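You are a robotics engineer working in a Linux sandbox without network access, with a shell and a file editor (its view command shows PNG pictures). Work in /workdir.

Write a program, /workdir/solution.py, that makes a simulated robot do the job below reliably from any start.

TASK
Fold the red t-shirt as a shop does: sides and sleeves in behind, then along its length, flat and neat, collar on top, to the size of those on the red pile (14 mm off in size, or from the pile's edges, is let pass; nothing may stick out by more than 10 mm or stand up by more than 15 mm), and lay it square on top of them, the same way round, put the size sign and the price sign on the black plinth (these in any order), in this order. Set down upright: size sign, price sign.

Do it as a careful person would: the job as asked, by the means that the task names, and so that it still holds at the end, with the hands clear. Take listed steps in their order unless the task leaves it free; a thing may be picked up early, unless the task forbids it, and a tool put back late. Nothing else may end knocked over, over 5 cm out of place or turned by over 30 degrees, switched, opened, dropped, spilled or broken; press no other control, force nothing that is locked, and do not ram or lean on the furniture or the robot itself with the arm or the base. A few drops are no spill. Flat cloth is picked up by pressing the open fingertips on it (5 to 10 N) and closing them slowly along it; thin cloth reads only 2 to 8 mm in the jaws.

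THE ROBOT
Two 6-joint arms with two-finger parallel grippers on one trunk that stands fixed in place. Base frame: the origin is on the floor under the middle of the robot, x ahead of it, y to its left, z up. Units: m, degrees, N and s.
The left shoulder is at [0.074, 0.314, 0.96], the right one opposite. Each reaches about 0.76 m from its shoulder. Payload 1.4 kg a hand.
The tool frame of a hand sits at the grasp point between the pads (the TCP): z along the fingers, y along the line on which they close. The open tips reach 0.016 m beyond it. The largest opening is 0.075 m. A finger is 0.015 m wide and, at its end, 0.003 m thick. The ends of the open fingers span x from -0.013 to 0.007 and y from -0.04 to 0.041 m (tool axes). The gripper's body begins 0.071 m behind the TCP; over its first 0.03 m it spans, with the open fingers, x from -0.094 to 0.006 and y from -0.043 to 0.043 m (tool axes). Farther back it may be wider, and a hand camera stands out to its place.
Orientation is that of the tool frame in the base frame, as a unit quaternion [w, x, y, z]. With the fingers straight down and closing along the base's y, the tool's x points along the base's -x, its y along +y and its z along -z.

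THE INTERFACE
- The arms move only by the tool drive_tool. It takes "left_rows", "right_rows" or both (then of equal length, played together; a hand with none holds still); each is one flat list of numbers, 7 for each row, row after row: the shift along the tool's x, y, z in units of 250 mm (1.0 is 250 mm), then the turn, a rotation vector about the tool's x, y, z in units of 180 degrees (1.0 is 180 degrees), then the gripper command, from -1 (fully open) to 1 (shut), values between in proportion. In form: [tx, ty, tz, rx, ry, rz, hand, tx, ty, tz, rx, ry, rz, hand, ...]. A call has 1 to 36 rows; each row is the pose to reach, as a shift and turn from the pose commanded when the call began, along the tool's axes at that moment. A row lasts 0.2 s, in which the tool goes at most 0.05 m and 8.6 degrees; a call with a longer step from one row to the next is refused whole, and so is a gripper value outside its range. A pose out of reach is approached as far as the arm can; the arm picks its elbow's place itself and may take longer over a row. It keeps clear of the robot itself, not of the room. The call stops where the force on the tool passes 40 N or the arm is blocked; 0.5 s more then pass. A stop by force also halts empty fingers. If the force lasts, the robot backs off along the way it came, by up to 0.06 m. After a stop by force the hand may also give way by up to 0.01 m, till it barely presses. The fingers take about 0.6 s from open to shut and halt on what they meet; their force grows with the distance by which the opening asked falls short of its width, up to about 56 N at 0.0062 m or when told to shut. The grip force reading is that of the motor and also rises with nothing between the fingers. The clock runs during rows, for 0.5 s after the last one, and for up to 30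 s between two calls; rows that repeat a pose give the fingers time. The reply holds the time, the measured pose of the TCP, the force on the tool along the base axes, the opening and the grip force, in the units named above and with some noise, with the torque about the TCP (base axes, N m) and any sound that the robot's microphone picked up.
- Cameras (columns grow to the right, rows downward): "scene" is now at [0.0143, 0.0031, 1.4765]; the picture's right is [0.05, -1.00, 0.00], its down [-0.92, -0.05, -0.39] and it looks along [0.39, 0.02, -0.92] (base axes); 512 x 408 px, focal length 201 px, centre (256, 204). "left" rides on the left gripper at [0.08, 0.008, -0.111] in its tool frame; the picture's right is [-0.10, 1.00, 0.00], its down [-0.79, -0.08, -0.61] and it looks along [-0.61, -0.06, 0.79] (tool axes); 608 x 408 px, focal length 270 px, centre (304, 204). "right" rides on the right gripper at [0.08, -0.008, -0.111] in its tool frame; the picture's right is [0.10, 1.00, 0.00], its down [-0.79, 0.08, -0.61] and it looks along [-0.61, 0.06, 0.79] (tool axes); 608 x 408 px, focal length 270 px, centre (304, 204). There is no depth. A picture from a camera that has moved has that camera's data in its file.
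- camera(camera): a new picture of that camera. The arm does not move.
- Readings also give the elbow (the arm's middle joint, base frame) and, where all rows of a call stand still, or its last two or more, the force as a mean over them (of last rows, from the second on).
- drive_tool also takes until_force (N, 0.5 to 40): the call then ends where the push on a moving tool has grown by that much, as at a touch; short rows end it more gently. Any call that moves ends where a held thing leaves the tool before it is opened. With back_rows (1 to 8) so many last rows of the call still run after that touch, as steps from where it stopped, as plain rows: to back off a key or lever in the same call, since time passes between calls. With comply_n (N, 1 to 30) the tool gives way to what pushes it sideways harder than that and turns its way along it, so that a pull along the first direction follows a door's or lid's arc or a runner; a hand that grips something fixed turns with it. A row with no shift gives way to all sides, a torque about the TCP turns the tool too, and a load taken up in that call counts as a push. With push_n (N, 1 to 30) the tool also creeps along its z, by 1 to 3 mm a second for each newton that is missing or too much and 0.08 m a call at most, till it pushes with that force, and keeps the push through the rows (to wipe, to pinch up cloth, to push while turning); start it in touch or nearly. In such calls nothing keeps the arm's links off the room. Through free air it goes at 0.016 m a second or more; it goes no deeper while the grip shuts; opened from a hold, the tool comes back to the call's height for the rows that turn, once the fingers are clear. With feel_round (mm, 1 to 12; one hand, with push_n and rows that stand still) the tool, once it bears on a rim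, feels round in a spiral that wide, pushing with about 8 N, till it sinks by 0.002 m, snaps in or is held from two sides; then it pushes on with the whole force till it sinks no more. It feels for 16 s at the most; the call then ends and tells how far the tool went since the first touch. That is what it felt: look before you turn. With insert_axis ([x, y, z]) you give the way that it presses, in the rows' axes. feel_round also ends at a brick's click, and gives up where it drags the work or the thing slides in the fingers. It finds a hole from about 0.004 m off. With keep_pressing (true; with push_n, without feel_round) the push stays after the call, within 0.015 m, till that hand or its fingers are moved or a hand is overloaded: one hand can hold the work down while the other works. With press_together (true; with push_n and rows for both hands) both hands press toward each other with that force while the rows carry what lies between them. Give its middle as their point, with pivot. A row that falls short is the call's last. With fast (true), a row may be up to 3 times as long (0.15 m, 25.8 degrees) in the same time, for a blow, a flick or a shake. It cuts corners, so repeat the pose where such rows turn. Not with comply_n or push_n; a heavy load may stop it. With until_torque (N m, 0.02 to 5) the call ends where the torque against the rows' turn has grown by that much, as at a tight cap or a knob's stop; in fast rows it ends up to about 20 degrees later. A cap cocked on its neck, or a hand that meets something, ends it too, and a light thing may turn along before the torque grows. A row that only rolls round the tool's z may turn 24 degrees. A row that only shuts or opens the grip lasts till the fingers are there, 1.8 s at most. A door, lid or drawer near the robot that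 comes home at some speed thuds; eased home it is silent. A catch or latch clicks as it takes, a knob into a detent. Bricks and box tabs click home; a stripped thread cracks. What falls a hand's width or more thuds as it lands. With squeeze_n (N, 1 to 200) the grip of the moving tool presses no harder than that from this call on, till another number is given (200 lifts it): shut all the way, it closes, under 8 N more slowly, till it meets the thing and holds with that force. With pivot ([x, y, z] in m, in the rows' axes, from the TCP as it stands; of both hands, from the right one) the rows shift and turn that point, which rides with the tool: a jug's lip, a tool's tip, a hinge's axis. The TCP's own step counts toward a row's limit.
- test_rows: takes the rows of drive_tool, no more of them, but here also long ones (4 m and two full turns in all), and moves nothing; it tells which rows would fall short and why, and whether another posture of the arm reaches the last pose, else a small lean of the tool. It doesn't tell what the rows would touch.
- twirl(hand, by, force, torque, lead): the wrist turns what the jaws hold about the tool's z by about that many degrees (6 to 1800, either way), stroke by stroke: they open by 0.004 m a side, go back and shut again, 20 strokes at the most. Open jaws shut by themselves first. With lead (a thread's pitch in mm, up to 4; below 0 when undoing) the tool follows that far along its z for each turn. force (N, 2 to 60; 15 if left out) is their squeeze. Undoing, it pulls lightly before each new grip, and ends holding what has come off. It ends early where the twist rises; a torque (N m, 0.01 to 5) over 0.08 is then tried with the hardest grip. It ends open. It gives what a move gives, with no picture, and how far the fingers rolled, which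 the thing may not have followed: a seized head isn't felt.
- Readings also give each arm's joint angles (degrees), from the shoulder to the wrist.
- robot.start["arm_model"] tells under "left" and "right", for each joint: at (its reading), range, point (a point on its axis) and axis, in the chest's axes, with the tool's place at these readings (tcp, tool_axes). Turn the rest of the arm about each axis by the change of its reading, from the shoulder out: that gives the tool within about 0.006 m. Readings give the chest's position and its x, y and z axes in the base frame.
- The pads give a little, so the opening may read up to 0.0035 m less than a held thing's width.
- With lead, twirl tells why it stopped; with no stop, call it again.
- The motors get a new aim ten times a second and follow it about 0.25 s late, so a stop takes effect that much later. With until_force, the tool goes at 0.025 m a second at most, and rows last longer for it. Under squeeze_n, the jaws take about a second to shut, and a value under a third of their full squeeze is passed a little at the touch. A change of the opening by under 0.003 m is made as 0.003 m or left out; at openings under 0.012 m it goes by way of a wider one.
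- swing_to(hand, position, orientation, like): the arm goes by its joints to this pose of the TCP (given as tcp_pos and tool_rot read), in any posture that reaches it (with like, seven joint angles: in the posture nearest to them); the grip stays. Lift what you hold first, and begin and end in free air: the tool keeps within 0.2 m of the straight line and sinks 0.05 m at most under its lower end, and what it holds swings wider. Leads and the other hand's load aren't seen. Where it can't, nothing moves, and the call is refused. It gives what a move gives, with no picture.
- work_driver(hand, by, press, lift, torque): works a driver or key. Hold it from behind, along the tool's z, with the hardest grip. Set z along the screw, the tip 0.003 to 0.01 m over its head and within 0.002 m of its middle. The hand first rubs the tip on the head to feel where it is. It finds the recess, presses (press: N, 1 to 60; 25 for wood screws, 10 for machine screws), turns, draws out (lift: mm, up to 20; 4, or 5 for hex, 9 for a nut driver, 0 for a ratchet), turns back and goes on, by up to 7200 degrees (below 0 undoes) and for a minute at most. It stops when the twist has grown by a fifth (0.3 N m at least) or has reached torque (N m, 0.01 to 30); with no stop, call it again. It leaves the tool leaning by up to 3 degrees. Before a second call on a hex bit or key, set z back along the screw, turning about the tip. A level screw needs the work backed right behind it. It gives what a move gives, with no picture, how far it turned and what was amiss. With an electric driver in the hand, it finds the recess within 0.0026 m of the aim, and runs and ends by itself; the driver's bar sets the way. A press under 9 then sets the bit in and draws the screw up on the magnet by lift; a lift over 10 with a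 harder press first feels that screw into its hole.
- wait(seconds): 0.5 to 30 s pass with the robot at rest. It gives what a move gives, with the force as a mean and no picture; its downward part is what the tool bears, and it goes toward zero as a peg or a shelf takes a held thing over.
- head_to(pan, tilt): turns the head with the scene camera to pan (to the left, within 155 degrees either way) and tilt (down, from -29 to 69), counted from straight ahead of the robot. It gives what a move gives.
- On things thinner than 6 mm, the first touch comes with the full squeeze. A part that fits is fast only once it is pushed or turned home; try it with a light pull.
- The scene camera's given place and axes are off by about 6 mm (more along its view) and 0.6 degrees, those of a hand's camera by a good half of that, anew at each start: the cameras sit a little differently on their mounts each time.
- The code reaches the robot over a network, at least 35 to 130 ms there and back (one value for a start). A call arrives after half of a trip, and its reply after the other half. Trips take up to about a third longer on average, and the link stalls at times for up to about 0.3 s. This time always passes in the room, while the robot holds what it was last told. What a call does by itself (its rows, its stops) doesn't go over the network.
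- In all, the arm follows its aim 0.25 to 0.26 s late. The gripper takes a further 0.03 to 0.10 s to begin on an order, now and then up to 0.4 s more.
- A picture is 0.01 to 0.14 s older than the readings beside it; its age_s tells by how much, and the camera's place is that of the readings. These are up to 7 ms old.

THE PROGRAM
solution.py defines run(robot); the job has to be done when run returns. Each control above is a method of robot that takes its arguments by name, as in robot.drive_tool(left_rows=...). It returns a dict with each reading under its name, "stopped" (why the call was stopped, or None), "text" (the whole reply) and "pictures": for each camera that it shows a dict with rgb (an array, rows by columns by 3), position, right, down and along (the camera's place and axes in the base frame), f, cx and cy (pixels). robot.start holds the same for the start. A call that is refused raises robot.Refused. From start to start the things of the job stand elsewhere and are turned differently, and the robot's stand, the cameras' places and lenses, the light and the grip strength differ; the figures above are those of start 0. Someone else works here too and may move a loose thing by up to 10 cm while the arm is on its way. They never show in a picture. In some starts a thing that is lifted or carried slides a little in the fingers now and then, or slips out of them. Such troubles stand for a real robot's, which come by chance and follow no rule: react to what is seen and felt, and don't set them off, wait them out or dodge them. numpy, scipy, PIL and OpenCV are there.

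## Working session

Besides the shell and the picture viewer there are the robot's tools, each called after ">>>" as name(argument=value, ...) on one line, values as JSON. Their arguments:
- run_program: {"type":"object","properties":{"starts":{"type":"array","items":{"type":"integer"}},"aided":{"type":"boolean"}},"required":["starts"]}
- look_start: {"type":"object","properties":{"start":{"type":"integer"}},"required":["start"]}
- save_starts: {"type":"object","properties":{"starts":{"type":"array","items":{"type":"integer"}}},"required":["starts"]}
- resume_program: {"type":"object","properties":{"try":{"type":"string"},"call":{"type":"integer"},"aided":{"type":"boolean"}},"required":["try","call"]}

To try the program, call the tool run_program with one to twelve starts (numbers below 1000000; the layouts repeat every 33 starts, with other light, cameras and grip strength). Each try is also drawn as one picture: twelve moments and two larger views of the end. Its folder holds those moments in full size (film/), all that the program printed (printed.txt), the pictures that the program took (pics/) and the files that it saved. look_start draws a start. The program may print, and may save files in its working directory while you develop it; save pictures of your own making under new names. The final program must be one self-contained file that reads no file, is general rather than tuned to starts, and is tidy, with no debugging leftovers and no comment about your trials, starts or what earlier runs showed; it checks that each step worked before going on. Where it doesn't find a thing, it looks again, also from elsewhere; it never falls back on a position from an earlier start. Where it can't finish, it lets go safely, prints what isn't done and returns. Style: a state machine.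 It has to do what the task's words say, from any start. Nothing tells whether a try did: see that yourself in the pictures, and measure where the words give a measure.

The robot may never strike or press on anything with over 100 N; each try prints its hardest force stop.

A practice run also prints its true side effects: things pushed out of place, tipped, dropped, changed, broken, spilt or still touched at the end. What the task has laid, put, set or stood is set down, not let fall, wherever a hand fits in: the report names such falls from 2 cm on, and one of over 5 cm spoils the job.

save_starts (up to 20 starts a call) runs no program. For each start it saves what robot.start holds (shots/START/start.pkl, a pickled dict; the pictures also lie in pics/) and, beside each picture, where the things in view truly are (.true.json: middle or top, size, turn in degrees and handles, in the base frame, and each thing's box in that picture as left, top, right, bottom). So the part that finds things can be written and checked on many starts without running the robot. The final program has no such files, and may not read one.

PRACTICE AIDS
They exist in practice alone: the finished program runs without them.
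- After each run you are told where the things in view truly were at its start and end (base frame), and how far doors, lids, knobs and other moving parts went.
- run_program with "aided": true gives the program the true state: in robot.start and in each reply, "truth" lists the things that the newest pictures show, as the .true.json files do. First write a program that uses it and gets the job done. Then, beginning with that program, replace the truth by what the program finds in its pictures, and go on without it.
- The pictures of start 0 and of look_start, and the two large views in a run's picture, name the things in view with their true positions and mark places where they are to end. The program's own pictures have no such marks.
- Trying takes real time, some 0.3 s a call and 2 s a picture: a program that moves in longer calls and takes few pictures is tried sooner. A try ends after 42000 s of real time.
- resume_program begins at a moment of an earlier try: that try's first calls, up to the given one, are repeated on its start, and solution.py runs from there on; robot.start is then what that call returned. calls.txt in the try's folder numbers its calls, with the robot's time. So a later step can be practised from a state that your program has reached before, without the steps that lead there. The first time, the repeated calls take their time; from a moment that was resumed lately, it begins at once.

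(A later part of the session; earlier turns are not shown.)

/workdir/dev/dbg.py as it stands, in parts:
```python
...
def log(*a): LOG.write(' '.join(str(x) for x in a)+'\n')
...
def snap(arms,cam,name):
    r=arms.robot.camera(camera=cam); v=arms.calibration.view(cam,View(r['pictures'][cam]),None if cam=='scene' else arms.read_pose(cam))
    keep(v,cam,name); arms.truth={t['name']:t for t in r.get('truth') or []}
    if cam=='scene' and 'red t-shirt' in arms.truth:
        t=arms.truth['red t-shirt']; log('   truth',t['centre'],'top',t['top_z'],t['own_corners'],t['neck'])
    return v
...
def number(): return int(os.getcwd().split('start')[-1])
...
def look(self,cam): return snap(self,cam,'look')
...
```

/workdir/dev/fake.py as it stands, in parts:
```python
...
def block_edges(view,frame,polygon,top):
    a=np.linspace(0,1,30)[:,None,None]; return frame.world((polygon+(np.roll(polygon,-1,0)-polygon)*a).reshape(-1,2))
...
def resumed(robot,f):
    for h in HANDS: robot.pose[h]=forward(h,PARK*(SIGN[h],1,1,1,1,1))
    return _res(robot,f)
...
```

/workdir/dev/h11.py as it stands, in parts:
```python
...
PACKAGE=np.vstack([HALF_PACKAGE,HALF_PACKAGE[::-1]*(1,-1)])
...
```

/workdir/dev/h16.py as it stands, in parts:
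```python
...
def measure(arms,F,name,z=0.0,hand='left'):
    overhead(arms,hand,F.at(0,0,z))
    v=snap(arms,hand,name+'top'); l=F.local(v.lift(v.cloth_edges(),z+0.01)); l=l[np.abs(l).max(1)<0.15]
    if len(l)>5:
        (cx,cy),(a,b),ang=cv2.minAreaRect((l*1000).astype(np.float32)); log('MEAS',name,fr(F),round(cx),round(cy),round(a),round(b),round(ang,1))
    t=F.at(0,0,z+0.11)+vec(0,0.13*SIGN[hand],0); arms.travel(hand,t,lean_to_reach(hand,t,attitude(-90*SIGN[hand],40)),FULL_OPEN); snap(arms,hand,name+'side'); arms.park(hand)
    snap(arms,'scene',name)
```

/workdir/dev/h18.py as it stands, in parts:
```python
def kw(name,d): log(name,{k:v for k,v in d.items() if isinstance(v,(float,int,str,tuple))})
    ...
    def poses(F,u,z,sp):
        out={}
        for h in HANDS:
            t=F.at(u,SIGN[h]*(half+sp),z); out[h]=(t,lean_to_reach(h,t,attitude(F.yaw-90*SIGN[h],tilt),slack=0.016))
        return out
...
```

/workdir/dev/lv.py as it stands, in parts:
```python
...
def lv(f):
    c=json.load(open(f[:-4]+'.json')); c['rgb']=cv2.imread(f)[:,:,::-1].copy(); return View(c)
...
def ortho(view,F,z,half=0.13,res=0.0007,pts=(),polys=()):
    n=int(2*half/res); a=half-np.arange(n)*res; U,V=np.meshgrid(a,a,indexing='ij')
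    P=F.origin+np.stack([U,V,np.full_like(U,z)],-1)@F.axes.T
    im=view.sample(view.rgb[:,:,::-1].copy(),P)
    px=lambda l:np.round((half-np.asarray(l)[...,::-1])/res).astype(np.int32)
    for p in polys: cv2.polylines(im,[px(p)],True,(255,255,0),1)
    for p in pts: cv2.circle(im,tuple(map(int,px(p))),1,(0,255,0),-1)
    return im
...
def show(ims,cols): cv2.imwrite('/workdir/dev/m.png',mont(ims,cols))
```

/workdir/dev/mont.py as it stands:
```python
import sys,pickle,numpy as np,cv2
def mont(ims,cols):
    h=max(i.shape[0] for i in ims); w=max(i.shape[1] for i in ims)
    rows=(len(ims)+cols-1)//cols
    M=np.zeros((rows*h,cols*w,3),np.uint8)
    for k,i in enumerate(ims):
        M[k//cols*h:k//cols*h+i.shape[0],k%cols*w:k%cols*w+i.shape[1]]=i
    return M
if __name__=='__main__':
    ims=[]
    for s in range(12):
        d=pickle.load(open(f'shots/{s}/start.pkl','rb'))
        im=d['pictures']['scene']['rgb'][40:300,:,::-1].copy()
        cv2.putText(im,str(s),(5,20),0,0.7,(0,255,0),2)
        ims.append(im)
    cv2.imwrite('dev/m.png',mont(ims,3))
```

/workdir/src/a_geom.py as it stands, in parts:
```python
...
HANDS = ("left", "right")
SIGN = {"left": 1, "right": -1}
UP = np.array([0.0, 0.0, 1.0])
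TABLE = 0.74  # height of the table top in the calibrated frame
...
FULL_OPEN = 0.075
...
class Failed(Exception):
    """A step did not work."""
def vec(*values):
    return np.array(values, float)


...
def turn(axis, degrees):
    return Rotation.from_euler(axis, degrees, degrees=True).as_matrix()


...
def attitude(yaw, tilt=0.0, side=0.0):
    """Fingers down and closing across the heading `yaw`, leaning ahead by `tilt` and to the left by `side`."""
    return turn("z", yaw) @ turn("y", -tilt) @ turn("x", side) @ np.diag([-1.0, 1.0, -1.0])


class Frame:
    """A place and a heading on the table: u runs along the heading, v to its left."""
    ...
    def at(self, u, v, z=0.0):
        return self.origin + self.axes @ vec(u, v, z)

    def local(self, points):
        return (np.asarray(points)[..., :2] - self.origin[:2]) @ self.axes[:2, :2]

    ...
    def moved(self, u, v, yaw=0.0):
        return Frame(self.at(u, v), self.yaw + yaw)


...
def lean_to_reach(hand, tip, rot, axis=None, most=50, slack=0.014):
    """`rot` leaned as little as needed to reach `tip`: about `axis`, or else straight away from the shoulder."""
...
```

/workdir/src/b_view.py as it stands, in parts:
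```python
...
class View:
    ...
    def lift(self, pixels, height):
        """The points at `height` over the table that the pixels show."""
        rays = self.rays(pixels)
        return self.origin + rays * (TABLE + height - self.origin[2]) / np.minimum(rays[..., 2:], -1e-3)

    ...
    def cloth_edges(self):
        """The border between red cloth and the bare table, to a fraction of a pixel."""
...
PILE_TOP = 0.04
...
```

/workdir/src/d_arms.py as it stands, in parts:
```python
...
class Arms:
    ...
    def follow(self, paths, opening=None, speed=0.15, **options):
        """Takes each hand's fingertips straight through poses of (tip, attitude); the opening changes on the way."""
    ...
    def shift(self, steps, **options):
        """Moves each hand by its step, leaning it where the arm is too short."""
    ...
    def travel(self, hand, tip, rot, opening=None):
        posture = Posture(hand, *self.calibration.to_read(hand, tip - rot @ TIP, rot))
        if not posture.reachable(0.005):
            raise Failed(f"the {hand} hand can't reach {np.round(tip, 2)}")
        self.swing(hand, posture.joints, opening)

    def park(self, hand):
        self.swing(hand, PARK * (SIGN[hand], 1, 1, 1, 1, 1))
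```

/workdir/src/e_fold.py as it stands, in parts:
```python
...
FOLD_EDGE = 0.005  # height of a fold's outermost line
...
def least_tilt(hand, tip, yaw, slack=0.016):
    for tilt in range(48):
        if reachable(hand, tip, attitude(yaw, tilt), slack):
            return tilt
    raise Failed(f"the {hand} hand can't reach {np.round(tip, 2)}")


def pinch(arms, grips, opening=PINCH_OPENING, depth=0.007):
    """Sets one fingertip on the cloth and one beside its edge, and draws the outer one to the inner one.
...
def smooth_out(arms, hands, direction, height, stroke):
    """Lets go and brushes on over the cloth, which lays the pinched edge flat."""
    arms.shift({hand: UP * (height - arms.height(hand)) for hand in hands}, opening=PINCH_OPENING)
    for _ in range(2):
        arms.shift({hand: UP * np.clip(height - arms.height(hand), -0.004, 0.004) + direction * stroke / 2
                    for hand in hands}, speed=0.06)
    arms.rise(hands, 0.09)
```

```bash
cd /workdir && cat dev/b.sh dev/lv.py dev/v.py dev/fake.py; ls runs | tail -30; tail -22 runs/031_start724/log.txt | cut -c1-200; for s in 856 889 988; do grep -n -B3 -A3 "^SH" runs/032_start$s/log.txt | cut -c1-150; done
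```

```text
#!/bin/sh
cd /workdir; cat src/[a-x]_*.py dev/dbg.py "$@" > solution.py; python3 -m py_compile solution.py && echo built
import json,glob,os,sys
src=''.join(open(f).read() for f in sorted(glob.glob('/workdir/src/[a-x]_*.py')))
exec(src)
np.set_printoptions(precision=4,suppress=True,linewidth=170)
def lv(f):
    c=json.load(open(f[:-4]+'.json')); c['rgb']=cv2.imread(f)[:,:,::-1].copy(); return View(c)
def fr(F): return '(%.4f %.4f %.1f)'%(F.origin[0],F.origin[1],F.yaw)
def ortho(view,F,z,half=0.13,res=0.0007,pts=(),polys=()):
    n=int(2*half/res); a=half-np.arange(n)*res; U,V=np.meshgrid(a,a,indexing='ij')
    P=F.origin+np.stack([U,V,np.full_like(U,z)],-1)@F.axes.T
    im=view.sample(view.rgb[:,:,::-1].copy(),P)
    px=lambda l:np.round((half-np.asarray(l)[...,::-1])/res).astype(np.int32)
    for p in polys: cv2.polylines(im,[px(p)],True,(255,255,0),1)
    for p in pts: cv2.circle(im,tuple(map(int,px(p))),1,(0,255,0),-1)
    return im
sys.path.insert(0,'/workdir/dev')
from mont import mont
def show(ims,cols): cv2.imwrite('/workdir/dev/m.png',mont(ims,cols))
import sys,cv2,numpy as np,glob
sys.path.insert(0,'/workdir/dev')
from mont import mont
# usage: v.py cols scale file[:x0,y0,x1,y1] ...
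cols=int(sys.argv[1]);sc=float(sys.argv[2]);ims=[]
for a in sys.argv[3:]:
    f,*c=a.split(':')
    for g in sorted(glob.glob(f)):
        im=cv2.imread(g)
        if c:
            x0,y0,x1,y1=map(int,c[0].split(','));im=im[y0:y1,x0:x1]
        s=float(c[1]) if len(c)>1 else sc
        im=cv2.resize(im,None,fx=s,fy=s,interpolation=cv2.INTER_CUBIC if s>1 else cv2.INTER_AREA)
        cv2.putText(im,(g.split('/')[1].split('start')[-1]+' ' if g.startswith('runs') else '')+g.split('/')[-1][:-4],(3,14),0,0.5,(0,255,0),1)
        ims.append(im)
cv2.imwrite('/workdir/dev/m.png',mont(ims,cols))
"""dry run of solution.py against a kinematic stand-in (checks script errors, reach and row limits only)"""
import os,sys,pickle,shutil
k=int(sys.argv[1]); d='/tmp/fake_start%d'%k; shutil.rmtree(d,ignore_errors=True); os.makedirs(d); os.chdir(d)
exec(open('/workdir/solution.py').read())
class Fake:
    class Refused(Exception): pass
    def __init__(s):
        s.start=pickle.load(open('/workdir/shots/%d/start.pkl'%(k%33),'rb')); s.t=0; s.pose={}; s.w={h:0.075 for h in HANDS}
        for h in HANDS:
            w,x,y,z=s.start[h+'_tool_rot']; s.pose[h]=(np.array(s.start[h+'_tcp_pos']),Rotation.from_quat([x,y,z,w]).as_matrix())
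    def r(s):
        o=dict(t=round(s.t,1),stopped=None,text='',pictures={})
        for h in HANDS:
            x,y,z,w=Rotation.from_matrix(s.pose[h][1]).as_quat()
            o.update({h+'_tcp_pos':s.pose[h][0].tolist(),h+'_tool_rot':[w,x,y,z],h+'_force':[0,0,0],h+'_gripper_width':s.w[h],h+'_finger_force':0})
        return o
    def wait(s,seconds): s.t+=seconds; return s.r()
    def head_to(s,**k): return s.r()
    def camera(s,camera): o=s.r(); o['pictures'][camera]=s.start['pictures'][camera]; return o
    def drive_tool(s,**kw):
        n=set()
        for h in HANDS:
            if h+'_rows' in kw:
                rows=np.array(kw[h+'_rows']).reshape(-1,7); n.add(len(rows)); p0,R0=s.pose[h]; p,R=p0,R0; assert len(rows)<=36
                for r in rows:
                    p2,R2=p0+R0@r[:3]*0.25,R0@exp_turn(r[3:6]*np.pi)
                    m=3 if kw.get('fast') else 1; assert np.linalg.norm(p2-p)<=0.05*m and np.degrees(np.linalg.norm(log_turn(R.T@R2)))<=8.6*m,'row too long'
                    P=Posture(h,p2,R2)
                    if P.slack<0.003 or np.any(np.abs(P.joints)>(145,116,172,88,80,117)): print('UNREACHABLE',h,p2,P.joints.round(0),P.slack)
                    p,R=p2,R2
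                s.pose[h]=(p,R); s.w[h]=max((1-rows[-1,6])/2*0.075,0.003)
        assert len(n)==1; s.t+=0.5+0.2*n.pop(); return s.r()
def calibrate(robot,n=8):
    arms=Arms(robot)
    for h in HANDS: arms.park(h)
    sys.path.insert(0,'/workdir/dev'); from piles import things
    t=[t for t in things(k%33) if t['name']=='red t-shirt'][0]; c=np.array(t['own_corners']); h=(c[0]+c[1])/2
    return arms,Frame(h,bearing(np.array(t['neck'])-h))
_fo=fit_outline
def fit_outline(points,frame,*a,**k): return (frame,100) if len(a)>2 or len(a[0])<20 else _fo(points,frame,*a,**k)
def side_line(local,sign,span=None): return 0.005,0.0815,0.001
def fit_line(a,b): return 0.0,(0.17 if NS[0]<2 or NS[0]>12 else 0),0.001
def find_block(view,polygon,top,near=None): return near
def block_edges(view,frame,polygon,top):
    a=np.linspace(0,1,30)[:,None,None]; return frame.world((polygon+(np.roll(polygon,-1,0)-polygon)*a).reshape(-1,2))
def find_strip(arms,guess): return guess
def counter(): return k//33
_res=resumed
def resumed(robot,f):
    for h in HANDS: robot.pose[h]=forward(h,PARK*(SIGN[h],1,1,1,1,1))
    return _res(robot,f)
run(Fake()); LOG.close()
L=open('log.txt').read().split('\n'); print('\n'.join(x[:170] for x in L[-int(sys.argv[2]) if len(sys.argv)>2 else -4:]))
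025_start229
026_start229
027_start229
028_start229
029_start229
030_start229
031_start427
031_start460
031_start493
031_start526
031_start559
031_start592
031_start625
031_start658
031_start691
031_start724
031_start757
031_start790
032_start1021
032_start1054
032_start1087
032_start1120
032_start1153
032_start1186
032_start823
032_start856
032_start889
032_start922
032_start955
032_start988
  #114 t=214.4 r n=8 tip=[304.  -28.9  29.6] d=[-0. -1. -0.] z=[-0.05  0.52 -0.85] F=[0.2, -1.5, 3.7] w=2.6 gf=54.0 wall=684   
  pic v19_at16_l
  pic v20_end_s
   truth [0.354, 0.02, 0.754] top 0.787 [[0.285, -0.01, 0.75], [0.289, 0.047, 0.753], [0.365, -0.001, 0.751], [0.356, 0.036, 0.745]] [0.297, 0.019, 0.773]
  #117 t=215.5 l n=1 tip=[287.8  60.1  27.3] d=[ 1. -0.  1.] z=[-0.05 -0.53 -0.85] F=[1.5, -0.6, 0.4] w=29.9 gf=0.0 wall=698   
  #117 t=215.5 r n=1 tip=[304.6 -30.8  26.6] d=[ 0. -3. -1.] z=[-0.04  0.52 -0.85] F=[1.1, 0.7, 0.6] w=29.6 gf=0.1 wall=698   
  #118 t=216.5 l n=2 tip=[269.4  59.7  25.7] d=[-0. -0.  0.] z=[-0.05 -0.54 -0.84] F=[4.4, -1.2, -3.0] w=29.9 gf=0.0 wall=707   
  #118 t=216.5 r n=2 tip=[287.  -30.6  26.3] d=[ 0. -3. -1.] z=[-0.05  0.52 -0.85] F=[2.6, 1.0, -2.5] w=29.6 gf=0.0 wall=707   
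  #119 t=217.6 l n=2 tip=[251.3  60.4  26.8] d=[-1.  0. -0.] z=[-0.05 -0.53 -0.85] F=[2.5, -0.9, -1.3] w=29.9 gf=0.1 wall=717   
  #119 t=217.6 r n=2 tip=[269.2 -30.1  26.8] d=[ 0. -2. -2.] z=[-0.05  0.53 -0.85] F=[5.3, 2.8, -3.1] w=29.6 gf=0.0 wall=717   
  #120 t=218.8 l n=3 tip=[250.8  60.5  88. ] d=[-1.  0. -2.] z=[-0.05 -0.52 -0.85] F=[-2.1, -0.1, -1.4] w=29.9 gf=0.1 wall=724   
  #120 t=218.8 r n=3 tip=[269.2 -31.9  88.4] d=[ 0. -4. -3.] z=[-0.05  0.52 -0.85] F=[-0.3, -1.1, -3.3] w=29.6 gf=0.6 wall=724   
  #121 t=225.5 l n=29 tip=[195.7 591.2 232.3] d=[ 1.  0. -1.] z=[ 0.04  0.11 -0.99] F=[0.1, -2.9, -1.3] w=29.9 gf=0.0 wall=730   
  #122 t=232.1 r n=29 tip=[ 193.9 -580.3  233.8] d=[-0. -1. -0.] z=[ 0.05 -0.05 -1.  ] F=[-1.9, 3.8, -2.7] w=29.6 gf=0.1 wall=734   
  #123 t=239.2 l n=32 tip=[361.2  37.1 120.8] d=[-0. -1.  0.] z=[ 0.09  0.15 -0.99] F=[-2.6, 3.7, 0.2] w=74.5 gf=0.2 wall=738   
  pic v21_finaltop_l
MEAS final (0.3500 0.0177 180.4) -11 -5 197 175 80.9
  #125 t=242.3 l n=11 tip=[349.9 147.  109.9] d=[-0. -1. -0.] z=[-0.   -0.64 -0.77] F=[0.7, -0.6, 2.2] w=74.5 gf=0.0 wall=740   
  pic v22_finalside_l
  #127 t=248.6 l n=27 tip=[195.9 589.4 233.2] d=[ 1. -1.  0.] z=[ 0.04  0.11 -0.99] F=[1.1, -0.4, -0.7] w=74.5 gf=0.0 wall=744   
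  pic v23_final_s
   truth [0.353, 0.019, 0.752] top 0.777 [[0.284, -0.01, 0.749], [0.289, 0.045, 0.751], [0.365, -0.001, 0.752], [0.356, 0.036, 0.745]] [0.26, 0.015, 0.733]
101-  pic v09_look_s
102-   truth [0.44, 0.02, 0.747] top 0.769 [[0.278, -0.014, 0.749], [0.271, 0.047, 0.752], [0.492, -0.017, 0.753], [0.517, 0.059, 0.761]] [0.602, 0.02
103-strip (0.2703 0.0169 1.8) 196 0.9109359
104:SH {'vg': 0.06, 'top': 0.075, 'zend': 0.03, 'sweep': 0.027, 'spread': 0.004, 'm': 0.176, 'depth': 0.008, 'speed': 0.12, 'opening': 0.034, 'h1': 95
105-  pic v10_look_s
106-   truth [0.44, 0.02, 0.747] top 0.769 [[0.278, -0.014, 0.749], [0.271, 0.047, 0.752], [0.492, -0.017, 0.753], [0.517, 0.059, 0.761]] [0.602, 0.02
107-left [0.3353 0.06  ] 79.9883098267428
101-  pic v09_look_s
102-   truth [0.442, 0.023, 0.747] top 0.77 [[0.279, -0.006, 0.75], [0.283, 0.044, 0.757], [0.487, -0.017, 0.75], [0.514, 0.057, 0.759]] [0.605, 0.027
103-strip (0.2724 0.0185 1.2) 159 0.91048765
104:SH {'vg': 0.06, 'top': 0.075, 'zend': 0.03, 'sweep': 0.027, 'spread': 0.004, 'm': 0.176, 'depth': 0.008, 'speed': 0.12, 'opening': 0.034, 'h1': 95
105-  pic v10_look_s
106-   truth [0.442, 0.023, 0.747] top 0.77 [[0.279, -0.006, 0.75], [0.283, 0.044, 0.757], [0.487, -0.017, 0.75], [0.514, 0.057, 0.759]] [0.605, 0.027
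107-left [0.3293 0.06  ] 78.63539714410885
117-  pic v15_look_s
118-   truth [0.443, 0.019, 0.746] top 0.764 [[0.277, -0.019, 0.749], [0.274, 0.043, 0.752], [0.496, -0.03, 0.752], [0.526, 0.064, 0.756]] [0.605, 0.0
119-strip (0.2719 0.0116 3.3) 187 0.9049853
120:SH {'vg': 0.06, 'top': 0.075, 'zend': 0.03, 'sweep': 0.027, 'spread': 0.004, 'm': 0.176, 'depth': 0.008, 'speed': 0.12, 'opening': 0.034, 'h1': 95
121-  pic v16_look_s
122-   truth [0.443, 0.019, 0.746] top 0.764 [[0.277, -0.019, 0.749], [0.274, 0.043, 0.752], [0.496, -0.03, 0.752], [0.526, 0.064, 0.756]] [0.605, 0.0
123-left [0.3134 0.06  ] 80.8979704872803
```

```bash
cd /workdir && cat > dev/h20.py <<'EOF'
def watch(arms,hand,point,heading,dist=0.2,h=0.08,tilt=45):
    t=point-turn('z',heading)[:,0]*dist+UP*h
    arms.travel(hand,t,lean_to_reach(hand,t,attitude(heading,tilt)),FULL_OPEN)
def u_turn(arms,pk,pile,beta=55,L=0.133,z=0.02,opening=0.03,skew=-14,lift=0.075,zrel=0.018,over=0.012,sweep=0.02,speed=0.06):
    kw('UTURN',locals()); h='right'
    v=arms.look('scene'); l=pk.local(block_edges(v,pk,PACKAGE,0.022))
    side=np.median(l[(l[:,1]<-0.05)&(np.abs(l[:,0])<0.02),1]); log('side',side)
    e=pk.at(0,side); rot=lean_to_reach(h,e+0.05*UP,attitude(pk.yaw+skew),slack=0.016); log(rot)
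    if not pinch(arms,{h:(e,rot[:,1],rot)},opening): raise Failed('pinch')
    snap(arms,h,'grip')
    p=arms.tip(h)[0].copy(); g=pk.local(p); log('g',g); yaw=pk.yaw; poses=[]; n=int((pk.yaw-pile.yaw)/6); d=(pk.yaw-pile.yaw)/n
    for i in range(n):
        p=p+turn('z',yaw-d/2-90-beta)[:,0]*np.radians(d)*L/np.sin(np.radians(beta)); yaw-=d
        p[2]=TABLE+min(z,0.008*(i+1))+(0.04-z)*max(0,(i-n+6)/5)
        poses.append((p.copy(),lean_to_reach(h,p,attitude(yaw+skew*max(0,1-i/6)),slack=0.016)))
    for k in range(3):
        arms.follow({h:poses[k*n//3:(k+1)*n//3]},speed=speed); snap(arms,h,'turn%d'%k); snap(arms,'left','turn%d'%k)
    def pose(v,z):
        t=pile.at(g[0],v,z); return t,attitude(pile.yaw,least_tilt(h,t,pile.yaw,0.02))
    arms.follow({h:[pose(0.09,lift),pose(0.04,lift)]},speed=0.06); snap(arms,h,'half'); snap(arms,'left','half')
    arms.follow({h:[pose(0.0,lift),pose(g[1]+0.02,PILE_TOP+zrel+0.004),pose(g[1]-over,PILE_TOP+zrel)]},speed=0.06); snap(arms,h,'laid'); snap(arms,'left','laid')
    arms.shift({h:-pile.axes[:,1]*0.013},opening=0.03,speed=0.02)
    smooth_out(arms,(h,),-pile.axes[:,1],PILE_TOP+sweep,0.04); arms.park(h)
def corner_of(local,s,slant=50):
    p=local*(1,s); p=p[(p[:,0]>0.26)&(p[:,0]<0.38)&(p[:,1]>0.052)&(p[:,1]<0.11)]
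    d=p@vec(np.cos(np.radians(slant)),np.sin(np.radians(slant))); return p[d>d.max()-0.002].mean(0)
def shoulder_fold2(arms,strip,head=45,top=0.075,zend=0.03,sweep=0.027,spread=0.004,m=0.176,depth=0.008,speed=0.12,opening=0.034,h1=95,inset=0.002,back=0.006,short=0.012,stroke=0.035,slant=45):
    kw('SH2',locals())
    v=arms.look('scene'); local=strip.local(v.lift(v.cloth_edges(),FOLD_EDGE)); grips={}; tilt={}
    for h in HANDS:
        s=SIGN[h]; e=corner_of(local,s,slant); log(h,e)
        edge=strip.at(e[0],s*e[1]); yaw=strip.yaw-s*head
        tilt[h]=max(30,least_tilt(h,edge+0.04*UP,yaw,0.018)); rot=attitude(yaw,tilt[h]); inward=-s*rot[:,1]
        grips[h]=(edge+inward*inset-turn('z',yaw)[:,0]*back,inward,rot)
    ok=pinch(arms,grips,opening,depth)
    snap(arms,'right','sh'); snap(arms,'left','sh')
    if not ok: raise Failed('shoulder pinch')
    g={h:strip.local(arms.tip(h)[0]) for h in HANDS}; log(' g',g,tilt); paths={h:[] for h in HANDS}
    for sh in np.linspace(0,1,17)[1:]:
        over=(1-np.cos(np.pi*sh))/2; z=np.interp(over,(0,0.03,0.12,0.85,1),(0,0.6*top,top,top,zend))
        for h in HANDS:
            s=SIGN[h]; goal=2*m-g[h][0]+short
            tip=strip.at(g[h][0]+(goal-g[h][0])*over,g[h][1]+s*spread*min(1,3*sh),z)
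            paths[h].append((tip,lean_to_reach(h,tip,attitude(strip.yaw-(head+(h1-head)*over)*s,tilt[h]+(32-tilt[h])*over),slack=0.016)))
    for a,b in ((0,10),(10,16)):
        arms.follow({h:paths[h][a:b] for h in HANDS},speed=speed); snap(arms,'left','at%d'%b)
    snap(arms,'scene','end')
    smooth_out(arms,HANDS,-strip.axes[:,0],sweep,stroke)
    for h in HANDS: arms.park(h)
    return strip.moved(0.088,0,180)
EOF
cat > dev/e20.py <<'EOF'
def run(robot):
    n=number()
    try:
        if n==724:
            arms=resumed(robot,'031_start724'); pile=Frame((0.531,-0.300),-5.3)
            pk=Frame((0.355,0.02),178)
            watch(arms,'left',vec(0.45,-0.05,TABLE),-70,0.3,0.12,35)
            u_turn(arms,pk,pile)
            measure(arms,pile,'final',PILE_TOP,'right')
        else:
            arms=resumed(robot,'032_start%d'%n)
            strip={856:Frame((0.2703,0.0169),1.8),889:Frame((0.2724,0.0185),1.2),988:Frame((0.2719,0.0116),3.3)}[n]
            pk=shoulder_fold2(arms,strip); measure(arms,pk,'final')
    except Exception as e:
        import traceback; log(traceback.format_exc())
EOF
dev/b.sh dev/h11.py dev/h12.py dev/h15.py dev/h16.py dev/h18.py dev/h19.py dev/h20.py dev/e20.py; python3 dev/fake.py 724 30; grep -n "^  #" runs/032_start856/log.txt | sed -n '70,100p' | cut -c1-100;  sed -n 112,116p runs/032_start988/log.txt | cut -c1-100
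```

```text
built
  pic v03_turn0_r
  pic v04_turn0_l
  #13 t=27.7 r n=20 tip=[601.3 -59.2  20. ] d=[ 0. -0.  0.] z=[ 0.4   0.18 -0.9 ] F=[0, 0, 0] w=3.0 gf=0 wall=0   
  pic v05_turn1_r
  pic v06_turn1_l
  #16 t=32.2 r n=20 tip=[ 519.4 -202.5   40. ] d=[ 0. -0.  0.] z=[ 0.01  0.   -1.  ] F=[0, 0, 0] w=3.0 gf=0 wall=0   
  pic v07_turn2_r
  pic v08_turn2_l
  #19 t=34.5 r n=9 tip=[ 541.2 -260.8   75. ] d=[ 0. -0.  0.] z=[ 0.1  -0.01 -0.99] F=[0, 0, 0] w=3.0 gf=0 wall=0   
  pic v09_half_r
  pic v10_half_l
  #22 t=37.2 r n=11 tip=[ 531.3 -366.9   58. ] d=[ 0. -0.  0.] z=[ 0.07 -0.01 -1.  ] F=[0, 0, 0] w=3.0 gf=0 wall=1   
  pic v11_laid_r
  pic v12_laid_l
  #25 t=38.5 r n=4 tip=[ 530.1 -379.9   58. ] d=[ 0. -0.  0.] z=[ 0.07 -0.01 -1.  ] F=[0, 0, 0] w=30.0 gf=0 wall=1   
  #26 t=39.2 r n=1 tip=[ 530.1 -379.9   60. ] d=[ 0. -0.  0.] z=[ 0.07 -0.01 -1.  ] F=[0, 0, 0] w=30.0 gf=0 wall=1   
  #27 t=40.1 r n=2 tip=[ 528.3 -399.8   60. ] d=[ 0. -0.  0.] z=[ 0.07 -0.01 -1.  ] F=[0, 0, 0] w=30.0 gf=0 wall=1   
  #28 t=41.0 r n=2 tip=[ 526.4 -419.7   60. ] d=[ 0. -0.  0.] z=[ 0.07 -0.01 -1.  ] F=[0, 0, 0] w=30.0 gf=0 wall=1   
  #29 t=41.7 r n=1 tip=[ 526.4 -419.7   90. ] d=[ 0. -0.  0.] z=[ 0.09 -0.01 -1.  ] F=[0, 0, 0] w=30.0 gf=0 wall=1   
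  #30 t=44.8 r n=13 tip=[ 194.3 -579.8  234. ] d=[ 0. -0.  0.] z=[ 0.05 -0.05 -1.  ] F=[0, 0, 0] w=30.0 gf=0 wall=1   
  #31 t=48.1 r n=14 tip=[ 537.  -277.6  160.4] d=[ 0. -0.  0.] z=[ 0.04  0.17 -0.98] F=[0, 0, 0] w=75.0 gf=0 wall=1   
  pic v13_finaltop_r
MEAS final (0.5310 -0.3000 -5.3) -27 -6 124 221 52.8
Traceback (most recent call last):
  File "<string>", line 1239, in run
  File "<string>", line 1000, in measure
  File "<string>", line 145, in lean_to_reach
Failed: the right hand can't reach [ 0.53 -0.43  0.89]


109:  #99 t=190.1 l n=22 tip=[590.5  81.5  51.8] d=[1. 1. 2.] z=[ 0.35 -0.36 -0.87] F=[-11.4, 3.4, 0
110:  #100 t=195.7 r n=25 tip=[598.4 -29.6  49.4] d=[-0. -2. -1.] z=[ 0.32  0.52 -0.79] F=[-9.0, -4.
111:  #101 t=197.0 l n=3 tip=[591.8  80.7   9.7] d=[2. 1. 2.] z=[ 0.35 -0.36 -0.87] F=[4.8, -1.1, 0.
112:  #101 t=197.0 r n=3 tip=[598.6 -29.    8.9] d=[-0. -1.  1.] z=[ 0.32  0.52 -0.79] F=[-6.0, -3.5
113:  #102 t=198.2 l n=3 tip=[596.4  75.8   1.6] d=[ 6. -4.  9.] z=[ 0.36 -0.38 -0.85] F=[4.4, -0.4,
114:  #102 t=198.2 r n=3 tip=[603.4 -22.3   0.9] d=[4. 5. 9.] z=[ 0.33  0.54 -0.77] F=[-10.1, -4.7, 
115:  #103 t=199.9 l n=6 tip=[591.8  65.7   2.4] d=[14. -2.  9.] z=[ 0.39 -0.37 -0.84] F=[5.6, 0.4, 
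116:  #103 t=199.9 r n=6 tip=[596.6 -14.9   1.7] d=[12.  4.  9.] z=[ 0.36  0.55 -0.76] F=[5.9, 1.3, 
  #108 t=208.4 l n=3 tip=[396.6  36.6  27.7] d=[-0. -1.  3.] z=[ 0. -0. -1.] F=[-0.7, 1.5, 1.2] w=75
  #109 t=209.8 l n=4 tip=[396.9  37.7   1.6] d=[ 0. -0.  5.] z=[ 0. -0. -1.] F=[-1.8, 1.4, 7.6] w=75
  #110 t=212.1 l n=8 tip=[340.7  17.2   3.2] d=[5. 7. 6.] z=[ 0.02  0.03 -1.  ] F=[4.9, -1.1, 8.1] w
  #111 t=213.3 l n=3 tip=[336.4  13.3  72.4] d=[ 1.  3. -1.] z=[ 0.    0.01 -1.  ] F=[-0.6, 1.7, -2.
  #112 t=219.4 l n=27 tip=[194.4 590.1 233.3] d=[ 1.  0. -0.] z=[ 0.04  0.11 -0.99] F=[-1.4, -4.7, -
```

```bash
cd /workdir && sed -i 's/t=F.at(0,0,z+0.11)+vec(0,0.13\*SIGN\[hand\],0); arms.travel(hand,t,lean_to_reach(hand,t,attitude(-90\*SIGN\[hand\],40)),FULL_OPEN)/a=bearing(F.origin-arm_base(hand))-(45 if hand=="left" else 0); t=F.at(0,0,z+0.11)-turn("z",a)[:,0]*0.13; arms.travel(hand,t,lean_to_reach(hand,t,attitude(a,40)),FULL_OPEN)/' dev/h16.py && dev/b.sh dev/h11.py dev/h12.py dev/h15.py dev/h16.py dev/h18.py dev/h19.py dev/h20.py dev/e20.py; python3 dev/fake.py 724 60 | head -20; python3 dev/fake.py 724 4; sed -n 96,101p runs/032_start856/log.txt | cut -c1-100; sed -n 96,101p runs/032_start889/log.txt | cut -c1-100
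```

```text
built
  #2 t=5.8 l n=24 tip=[347.4 231.9 120. ] d=[-0.  0.  0.] z=[ 0.2  -0.54 -0.82] F=[0, 0, 0] w=75.0 gf=0 wall=0   
UTURN {'beta': 55, 'L': 0.133, 'z': 0.02, 'opening': 0.03, 'skew': -14, 'lift': 0.075, 'zrel': 0.018, 'over': 0.012, 'sweep': 0.02, 'speed': 0.06}
  pic v01_look_s
side -0.07975862068965518
[[ 0.9613 -0.2756  0.    ]
 [-0.2756 -0.9613  0.    ]
 [ 0.      0.     -1.    ]]
  #5 t=14.8 r n=40 tip=[354.8  89.1  50. ] d=[-0. -0.  0.] z=[-0. -0. -1.] F=[0, 0, 0] w=30.0 gf=0 wall=0   
  #6 t=15.9 r n=3 tip=[354.8  89.1   8. ] d=[-0. -0.  0.] z=[-0. -0. -1.] F=[0, 0, 0] w=30.0 gf=0 wall=0   
  #7 t=17.0 r n=3 tip=[354.8  89.1  -7. ] d=[-0. -0.  0.] z=[-0. -0. -1.] F=[0, 0, 0] w=30.0 gf=0 wall=0   
  #8 t=18.7 r n=6 tip=[350.4  74.8  -6.7] d=[-0. -0.  0.] z=[ 0.  0. -1.] F=[0, 0, 0] w=3.0 gf=0 wall=0   
  pic v02_grip_r
g [ 0.0065 -0.0546]
  #10 t=23.2 r n=20 tip=[515.4  81.9  20. ] d=[-0. -0.  0.] z=[ 0.27  0.23 -0.94] F=[0, 0, 0] w=3.0 gf=0 wall=0   
  pic v03_turn0_r
  pic v04_turn0_l
  #13 t=27.7 r n=20 tip=[601.3 -59.2  20. ] d=[ 0. -0.  0.] z=[ 0.4   0.18 -0.9 ] F=[0, 0, 0] w=3.0 gf=0 wall=0   
  pic v05_turn1_r
  pic v06_turn1_l
  #16 t=32.2 r n=20 tip=[ 519.4 -202.5   40. ] d=[ 0. -0.  0.] z=[ 0.01  0.   -1.  ] F=[0, 0, 0] w=3.0 gf=0 wall=0   
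  pic v14_finalside_r
  #35 t=55.9 r n=14 tip=[ 194.3 -579.8  234. ] d=[ 0. -0.  0.] z=[ 0.05 -0.05 -1.  ] F=[0, 0, 0] w=75.0 gf=0 wall=1   
  pic v15_final_s

  #92 t=174.0 l n=3 tip=[401.   40.3  26.6] d=[ 1. -1.  2.] z=[ 0. -0. -1.] F=[0.1, 0.0, 1.4] w=75.1
  #93 t=175.4 l n=4 tip=[400.6  40.7   1.8] d=[ 1. -0.  5.] z=[ 0. -0. -1.] F=[-1.7, 0.9, 5.7] w=75.
  #94 t=177.6 l n=8 tip=[340.5  18.    3.6] d=[5. 8. 7.] z=[ 0.02  0.03 -1.  ] F=[5.1, -2.7, 8.7] w=
  #95 t=178.8 l n=3 tip=[336.7  10.8  72.6] d=[ 2.  1. -1.] z=[-0.  0. -1.] F=[0.5, 0.0, -2.6] w=75.
  #96 t=184.8 l n=27 tip=[194.  590.5 233.7] d=[1. 0. 0.] z=[ 0.03  0.11 -0.99] F=[2.4, 4.9, 2.6] w=
  pic v09_look_s
  #92 t=172.7 l n=3 tip=[394.8  30.2  25.3] d=[-0. -0.  0.] z=[ 0. -0. -1.] F=[0.8, -0.1, 0.8] w=74.
  #93 t=174.1 l n=4 tip=[395.   30.8   1.7] d=[-0.  1.  5.] z=[-0.  0. -1.] F=[0.1, -1.5, 8.0] w=74.
  #94 t=175.5 l n=4 tip=[340.2  17.3   3.3] d=[5. 7. 6.] z=[ 0.02  0.03 -1.  ] F=[6.5, -2.1, 6.7] w=
  #95 t=176.7 l n=3 tip=[333.6  10.3  71.8] d=[-1.  0. -2.] z=[ 0.    0.01 -1.  ] F=[-0.2, 0.9, -2.1
  #96 t=182.8 l n=27 tip=[196.5 591.4 232.7] d=[ 1.  1. -0.] z=[ 0.04  0.11 -0.99] F=[-0.8, -2.0, -2
  pic v09_look_s
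```

>>> resume_program(try="031_start724", call=122, aided=true)

```text
start 724: the program ran to its end; ended at 298 s after 39 calls; force stops 0; side effects: none; picture: runs/033_start724/film.png
truly, at the start (base frame, m): red t-shirt middle [0.51, 0.028, 0.742], its own corners (two of the hem, then the upper outer ends) [[0.32, -0.097, 0.742], [0.335, 0.172, 0.745], [0.609, 0.232, 0.743], [0.586, -0.186, 0.743]], the middle of its top edge [0.67, 0.019, 0.742], 100% lying open; size sign middle [0.4, 0.465, 0.761], turned -28.0 degrees; black plinth top [0.365, -0.34, 0.755], turned -90.0 degrees; price sign middle [0.527, 0.283, 0.761], turned 75.0 degrees; folded red t-shirt middle [0.522, -0.304, 0.77], turned -96.0 degrees; folded red t-shirt middle [0.518, -0.306, 0.75], turned -99.0 degrees
truly, at the end (base frame, m): red t-shirt middle [0.498, -0.265, 0.776], its own corners (two of the hem, then the upper outer ends) [[0.521, -0.161, 0.75], [0.559, -0.226, 0.759], [0.496, -0.28, 0.805], [0.512, -0.237, 0.779]], the middle of its top edge [0.586, -0.268, 0.779], 32% lying open; size sign middle [0.4, 0.465, 0.761], turned -28.0 degrees; black plinth top [0.365, -0.34, 0.755], turned -90.0 degrees; price sign middle [0.574, 0.308, 0.761], turned 73.0 degrees
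```

>>> resume_program(try="032_start856", call=96, aided=true)

```text
start 856: the program ran to its end; ended at 241 s after 26 calls; force stops 0; side effects: none; picture: runs/034_start856/film.png
truly, at the start (base frame, m): red t-shirt middle [0.51, 0.028, 0.742], its own corners (two of the hem, then the upper outer ends) [[0.32, -0.097, 0.742], [0.335, 0.172, 0.745], [0.609, 0.232, 0.743], [0.586, -0.186, 0.743]], the middle of its top edge [0.67, 0.019, 0.742], 100% lying open; size sign middle [0.4, 0.465, 0.761], turned -28.0 degrees; black plinth top [0.365, -0.34, 0.755], turned -90.0 degrees; price sign middle [0.527, 0.283, 0.761], turned 75.0 degrees; folded red t-shirt middle [0.522, -0.304, 0.77], turned -96.0 degrees; folded red t-shirt middle [0.518, -0.306, 0.75], turned -99.0 degrees
truly, at the end (base frame, m): red t-shirt middle [0.347, 0.01, 0.751], its own corners (two of the hem, then the upper outer ends) [[0.291, -0.017, 0.748], [0.286, 0.047, 0.748], [0.352, -0.031, 0.758], [0.304, 0.026, 0.747]], the middle of its top edge [0.255, 0.001, 0.735], 30% lying open; size sign middle [0.4, 0.465, 0.761], turned -28.0 degrees; black plinth top [0.365, -0.34, 0.755], turned -90.0 degrees; price sign middle [0.527, 0.283, 0.761], turned 75.0 degrees
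```

>>> resume_program(try="032_start988", call=112, aided=true)

```text
start 988: the program ran to its end; ended at 277 s after 26 calls; force stops 0; side effects: none; picture: runs/035_start988/film.png
truly, at the start (base frame, m): red t-shirt middle [0.51, 0.028, 0.742], its own corners (two of the hem, then the upper outer ends) [[0.32, -0.097, 0.742], [0.335, 0.172, 0.745], [0.609, 0.232, 0.743], [0.586, -0.186, 0.743]], the middle of its top edge [0.67, 0.019, 0.742], 100% lying open; size sign middle [0.4, 0.465, 0.761], turned -28.0 degrees; black plinth top [0.365, -0.34, 0.755], turned -90.0 degrees; price sign middle [0.527, 0.283, 0.761], turned 75.0 degrees; folded red t-shirt middle [0.522, -0.304, 0.77], turned -96.0 degrees; folded red t-shirt middle [0.518, -0.306, 0.75], turned -99.0 degrees
truly, at the end (base frame, m): red t-shirt middle [0.357, 0.012, 0.751], its own corners (two of the hem, then the upper outer ends) [[0.291, -0.018, 0.749], [0.286, 0.046, 0.748], [0.37, -0.037, 0.756], [0.325, 0.037, 0.745]], the middle of its top edge [0.267, 0.006, 0.738], 31% lying open; size sign middle [0.4, 0.465, 0.761], turned -28.0 degrees; black plinth top [0.365, -0.34, 0.755], turned -90.0 degrees; price sign middle [0.579, 0.279, 0.761], turned 79.0 degrees
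```

```bash
cd /workdir && ls runs/033_start724/*.png | xargs -n1 basename | tr '\n' ' '; python3 dev/v.py 3 0.9 'runs/033_start724/v0[2-9]*.png:0,0,608,300' 'runs/033_start724/v1[0-4]*.png:0,0,608,300'
```

```text
film.png v01_look_s.png v02_grip_r.png v03_turn0_r.png v04_turn0_l.png v05_turn1_r.png v06_turn1_l.png v07_turn2_r.png v08_turn2_l.png v09_half_r.png v10_half_l.png v11_laid_r.png v12_laid_l.png v13_finaltop_r.png v14_finalside_r.png v15_final_s.png 
```

View /workdir/dev/m.png

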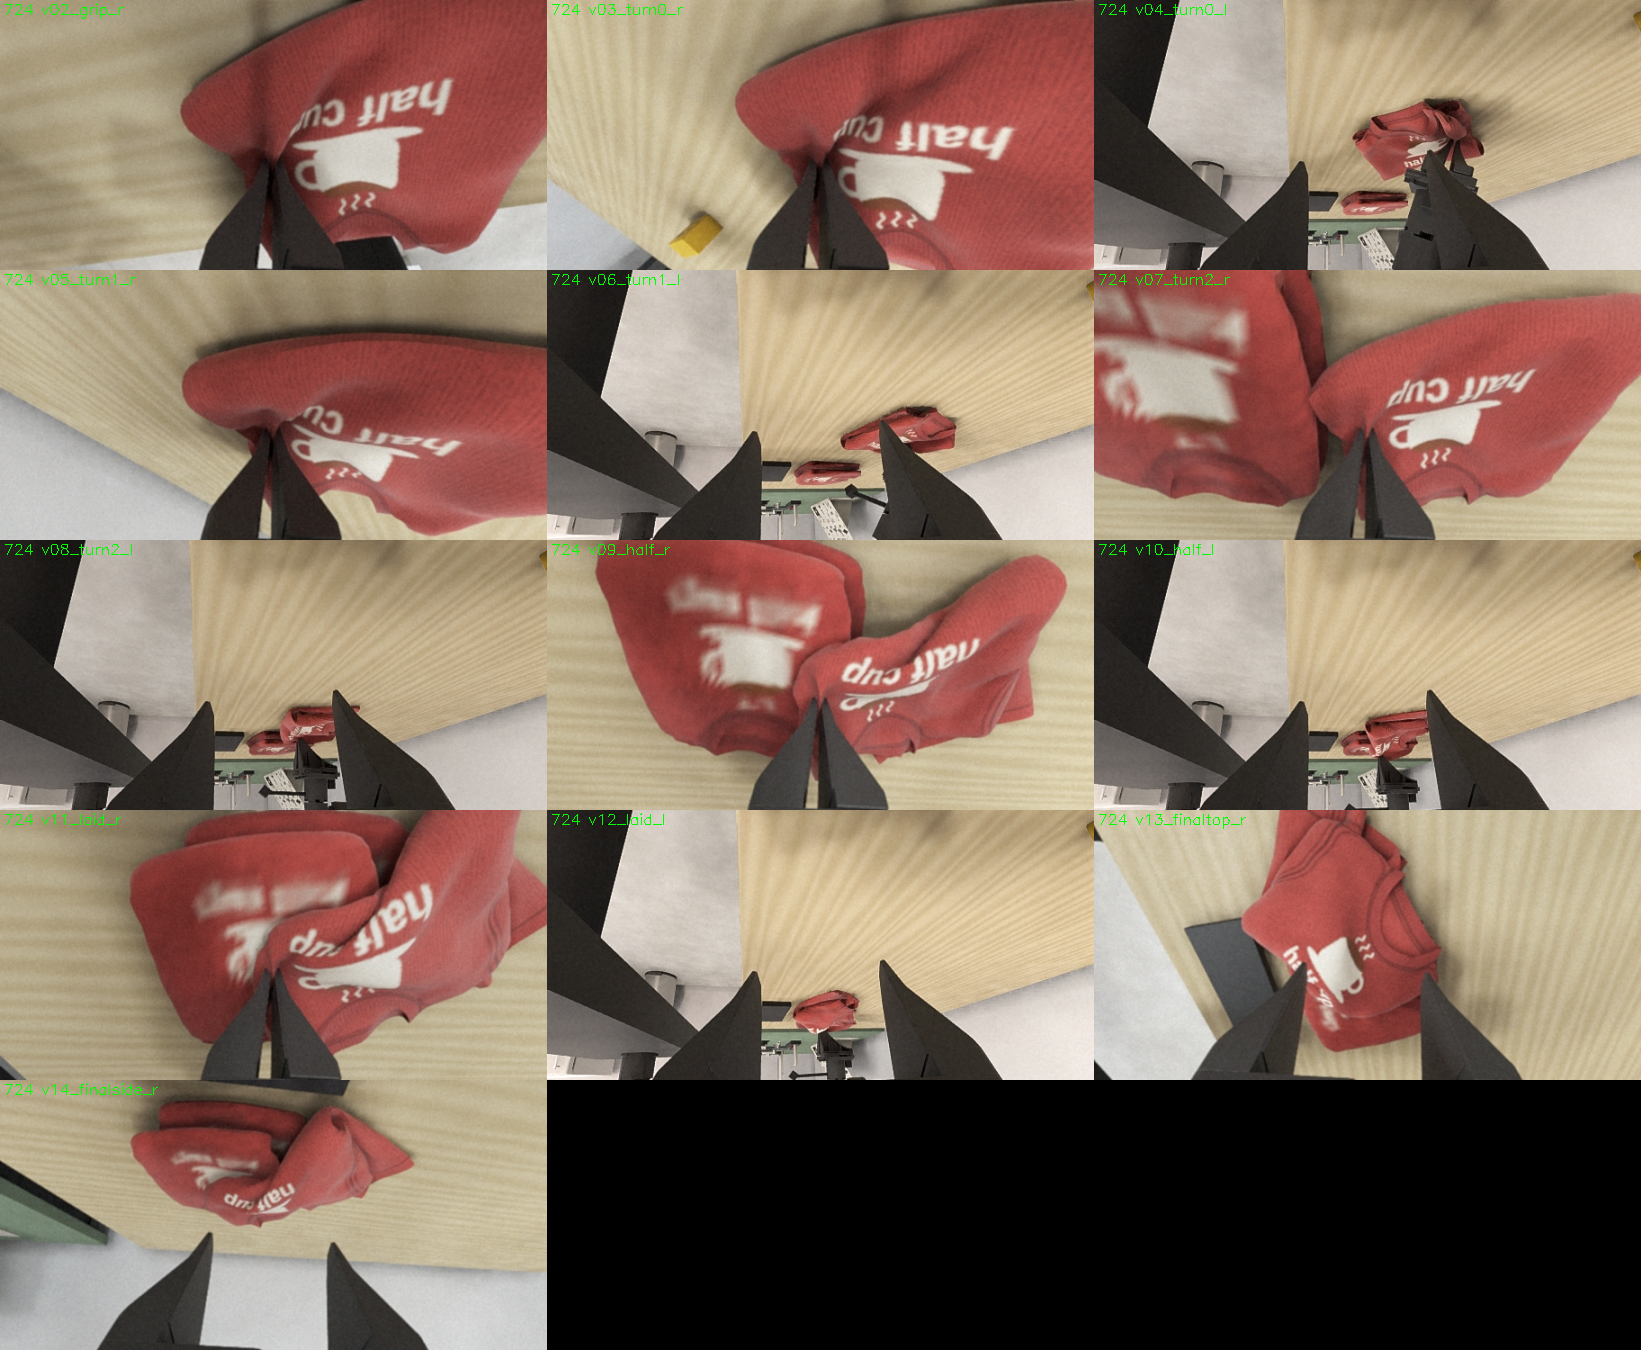

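```bash
cd /workdir && cat > /tmp/a.py <<'EOF'
exec(open('/workdir/dev/lv.py').read())
d='runs/033_start724/'
ims=[]
for f,c in (('v01_look_s',(0.36,0.02)),('v02_grip_r',(0.36,0.02)),('v03_turn0_r',(0.46,0.05)),('v05_turn1_r',(0.52,-0.03)),('v07_turn2_r',(0.53,-0.18)),('v09_half_r',(0.53,-0.22)),('v11_laid_r',(0.53,-0.28)),('v15_final_s',(0.53,-0.28))):
    ims.append(ortho(lv(d+f+'.png'),Frame(c,0),0.02,0.16,0.0008))
show(ims,4)
EOF
python3 /tmp/a.py; cp dev/m.png dev/m2.png; python3 dev/v.py 3 0.9 'runs/034_start856/v0[2345]*.png:0,0,608,300' 'runs/034_start856/v0[78]*.png:0,0,608,300' 'runs/035_start988/v0[2345]*.png:0,0,608,300' 'runs/035_start988/v0[78]*.png:0,0,608,300'; grep -E "MEAS|^ g|^left|^right|truth" runs/034_start856/log.txt runs/035_start988/log.txt | cut -c1-220
```

```text
runs/034_start856/log.txt:   truth [0.44, 0.02, 0.747] top 0.769 [[0.278, -0.014, 0.749], [0.271, 0.047, 0.752], [0.492, -0.017, 0.753], [0.517, 0.059, 0.761]] [0.602, 0.027, 0.742]
runs/034_start856/log.txt:left [0.3434 0.0554]
runs/034_start856/log.txt:right [0.3348 0.0716]
runs/034_start856/log.txt: g {'left': array([0.3311, 0.0355]), 'right': array([ 0.3213, -0.0514])} {'left': 30, 'right': 33}
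runs/034_start856/log.txt:   truth [0.349, 0.011, 0.752] top 0.786 [[0.291, -0.016, 0.748], [0.285, 0.048, 0.75], [0.351, -0.031, 0.758], [0.303, 0.027, 0.745]] [0.318, 0.016, 0.771]
runs/034_start856/log.txt:MEAS final (0.3583 0.0197 181.8) 4 8 174 181 2.8
runs/034_start856/log.txt:   truth [0.347, 0.01, 0.751] top 0.773 [[0.291, -0.017, 0.748], [0.286, 0.047, 0.748], [0.352, -0.031, 0.758], [0.304, 0.026, 0.747]] [0.255, 0.001, 0.735]
runs/035_start988/log.txt:   truth [0.443, 0.019, 0.746] top 0.764 [[0.277, -0.019, 0.749], [0.274, 0.043, 0.752], [0.496, -0.03, 0.752], [0.526, 0.064, 0.756]] [0.605, 0.029, 0.742]
runs/035_start988/log.txt:left [0.3454 0.0541]
runs/035_start988/log.txt:right [0.3342 0.077 ]
runs/035_start988/log.txt: g {'left': array([0.3318, 0.0323]), 'right': array([ 0.3202, -0.0567])} {'left': 30, 'right': 33}
runs/035_start988/log.txt:   truth [0.357, 0.013, 0.752] top 0.783 [[0.291, -0.018, 0.749], [0.287, 0.046, 0.753], [0.369, -0.036, 0.757], [0.324, 0.037, 0.745]] [0.32, 0.013, 0.764]
runs/035_start988/log.txt:MEAS final (0.3598 0.0167 183.3) 0 2 177 184 0.0
runs/035_start988/log.txt:   truth [0.357, 0.012, 0.751] top 0.772 [[0.291, -0.018, 0.749], [0.286, 0.046, 0.748], [0.37, -0.037, 0.756], [0.325, 0.037, 0.745]] [0.267, 0.006, 0.738]
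```

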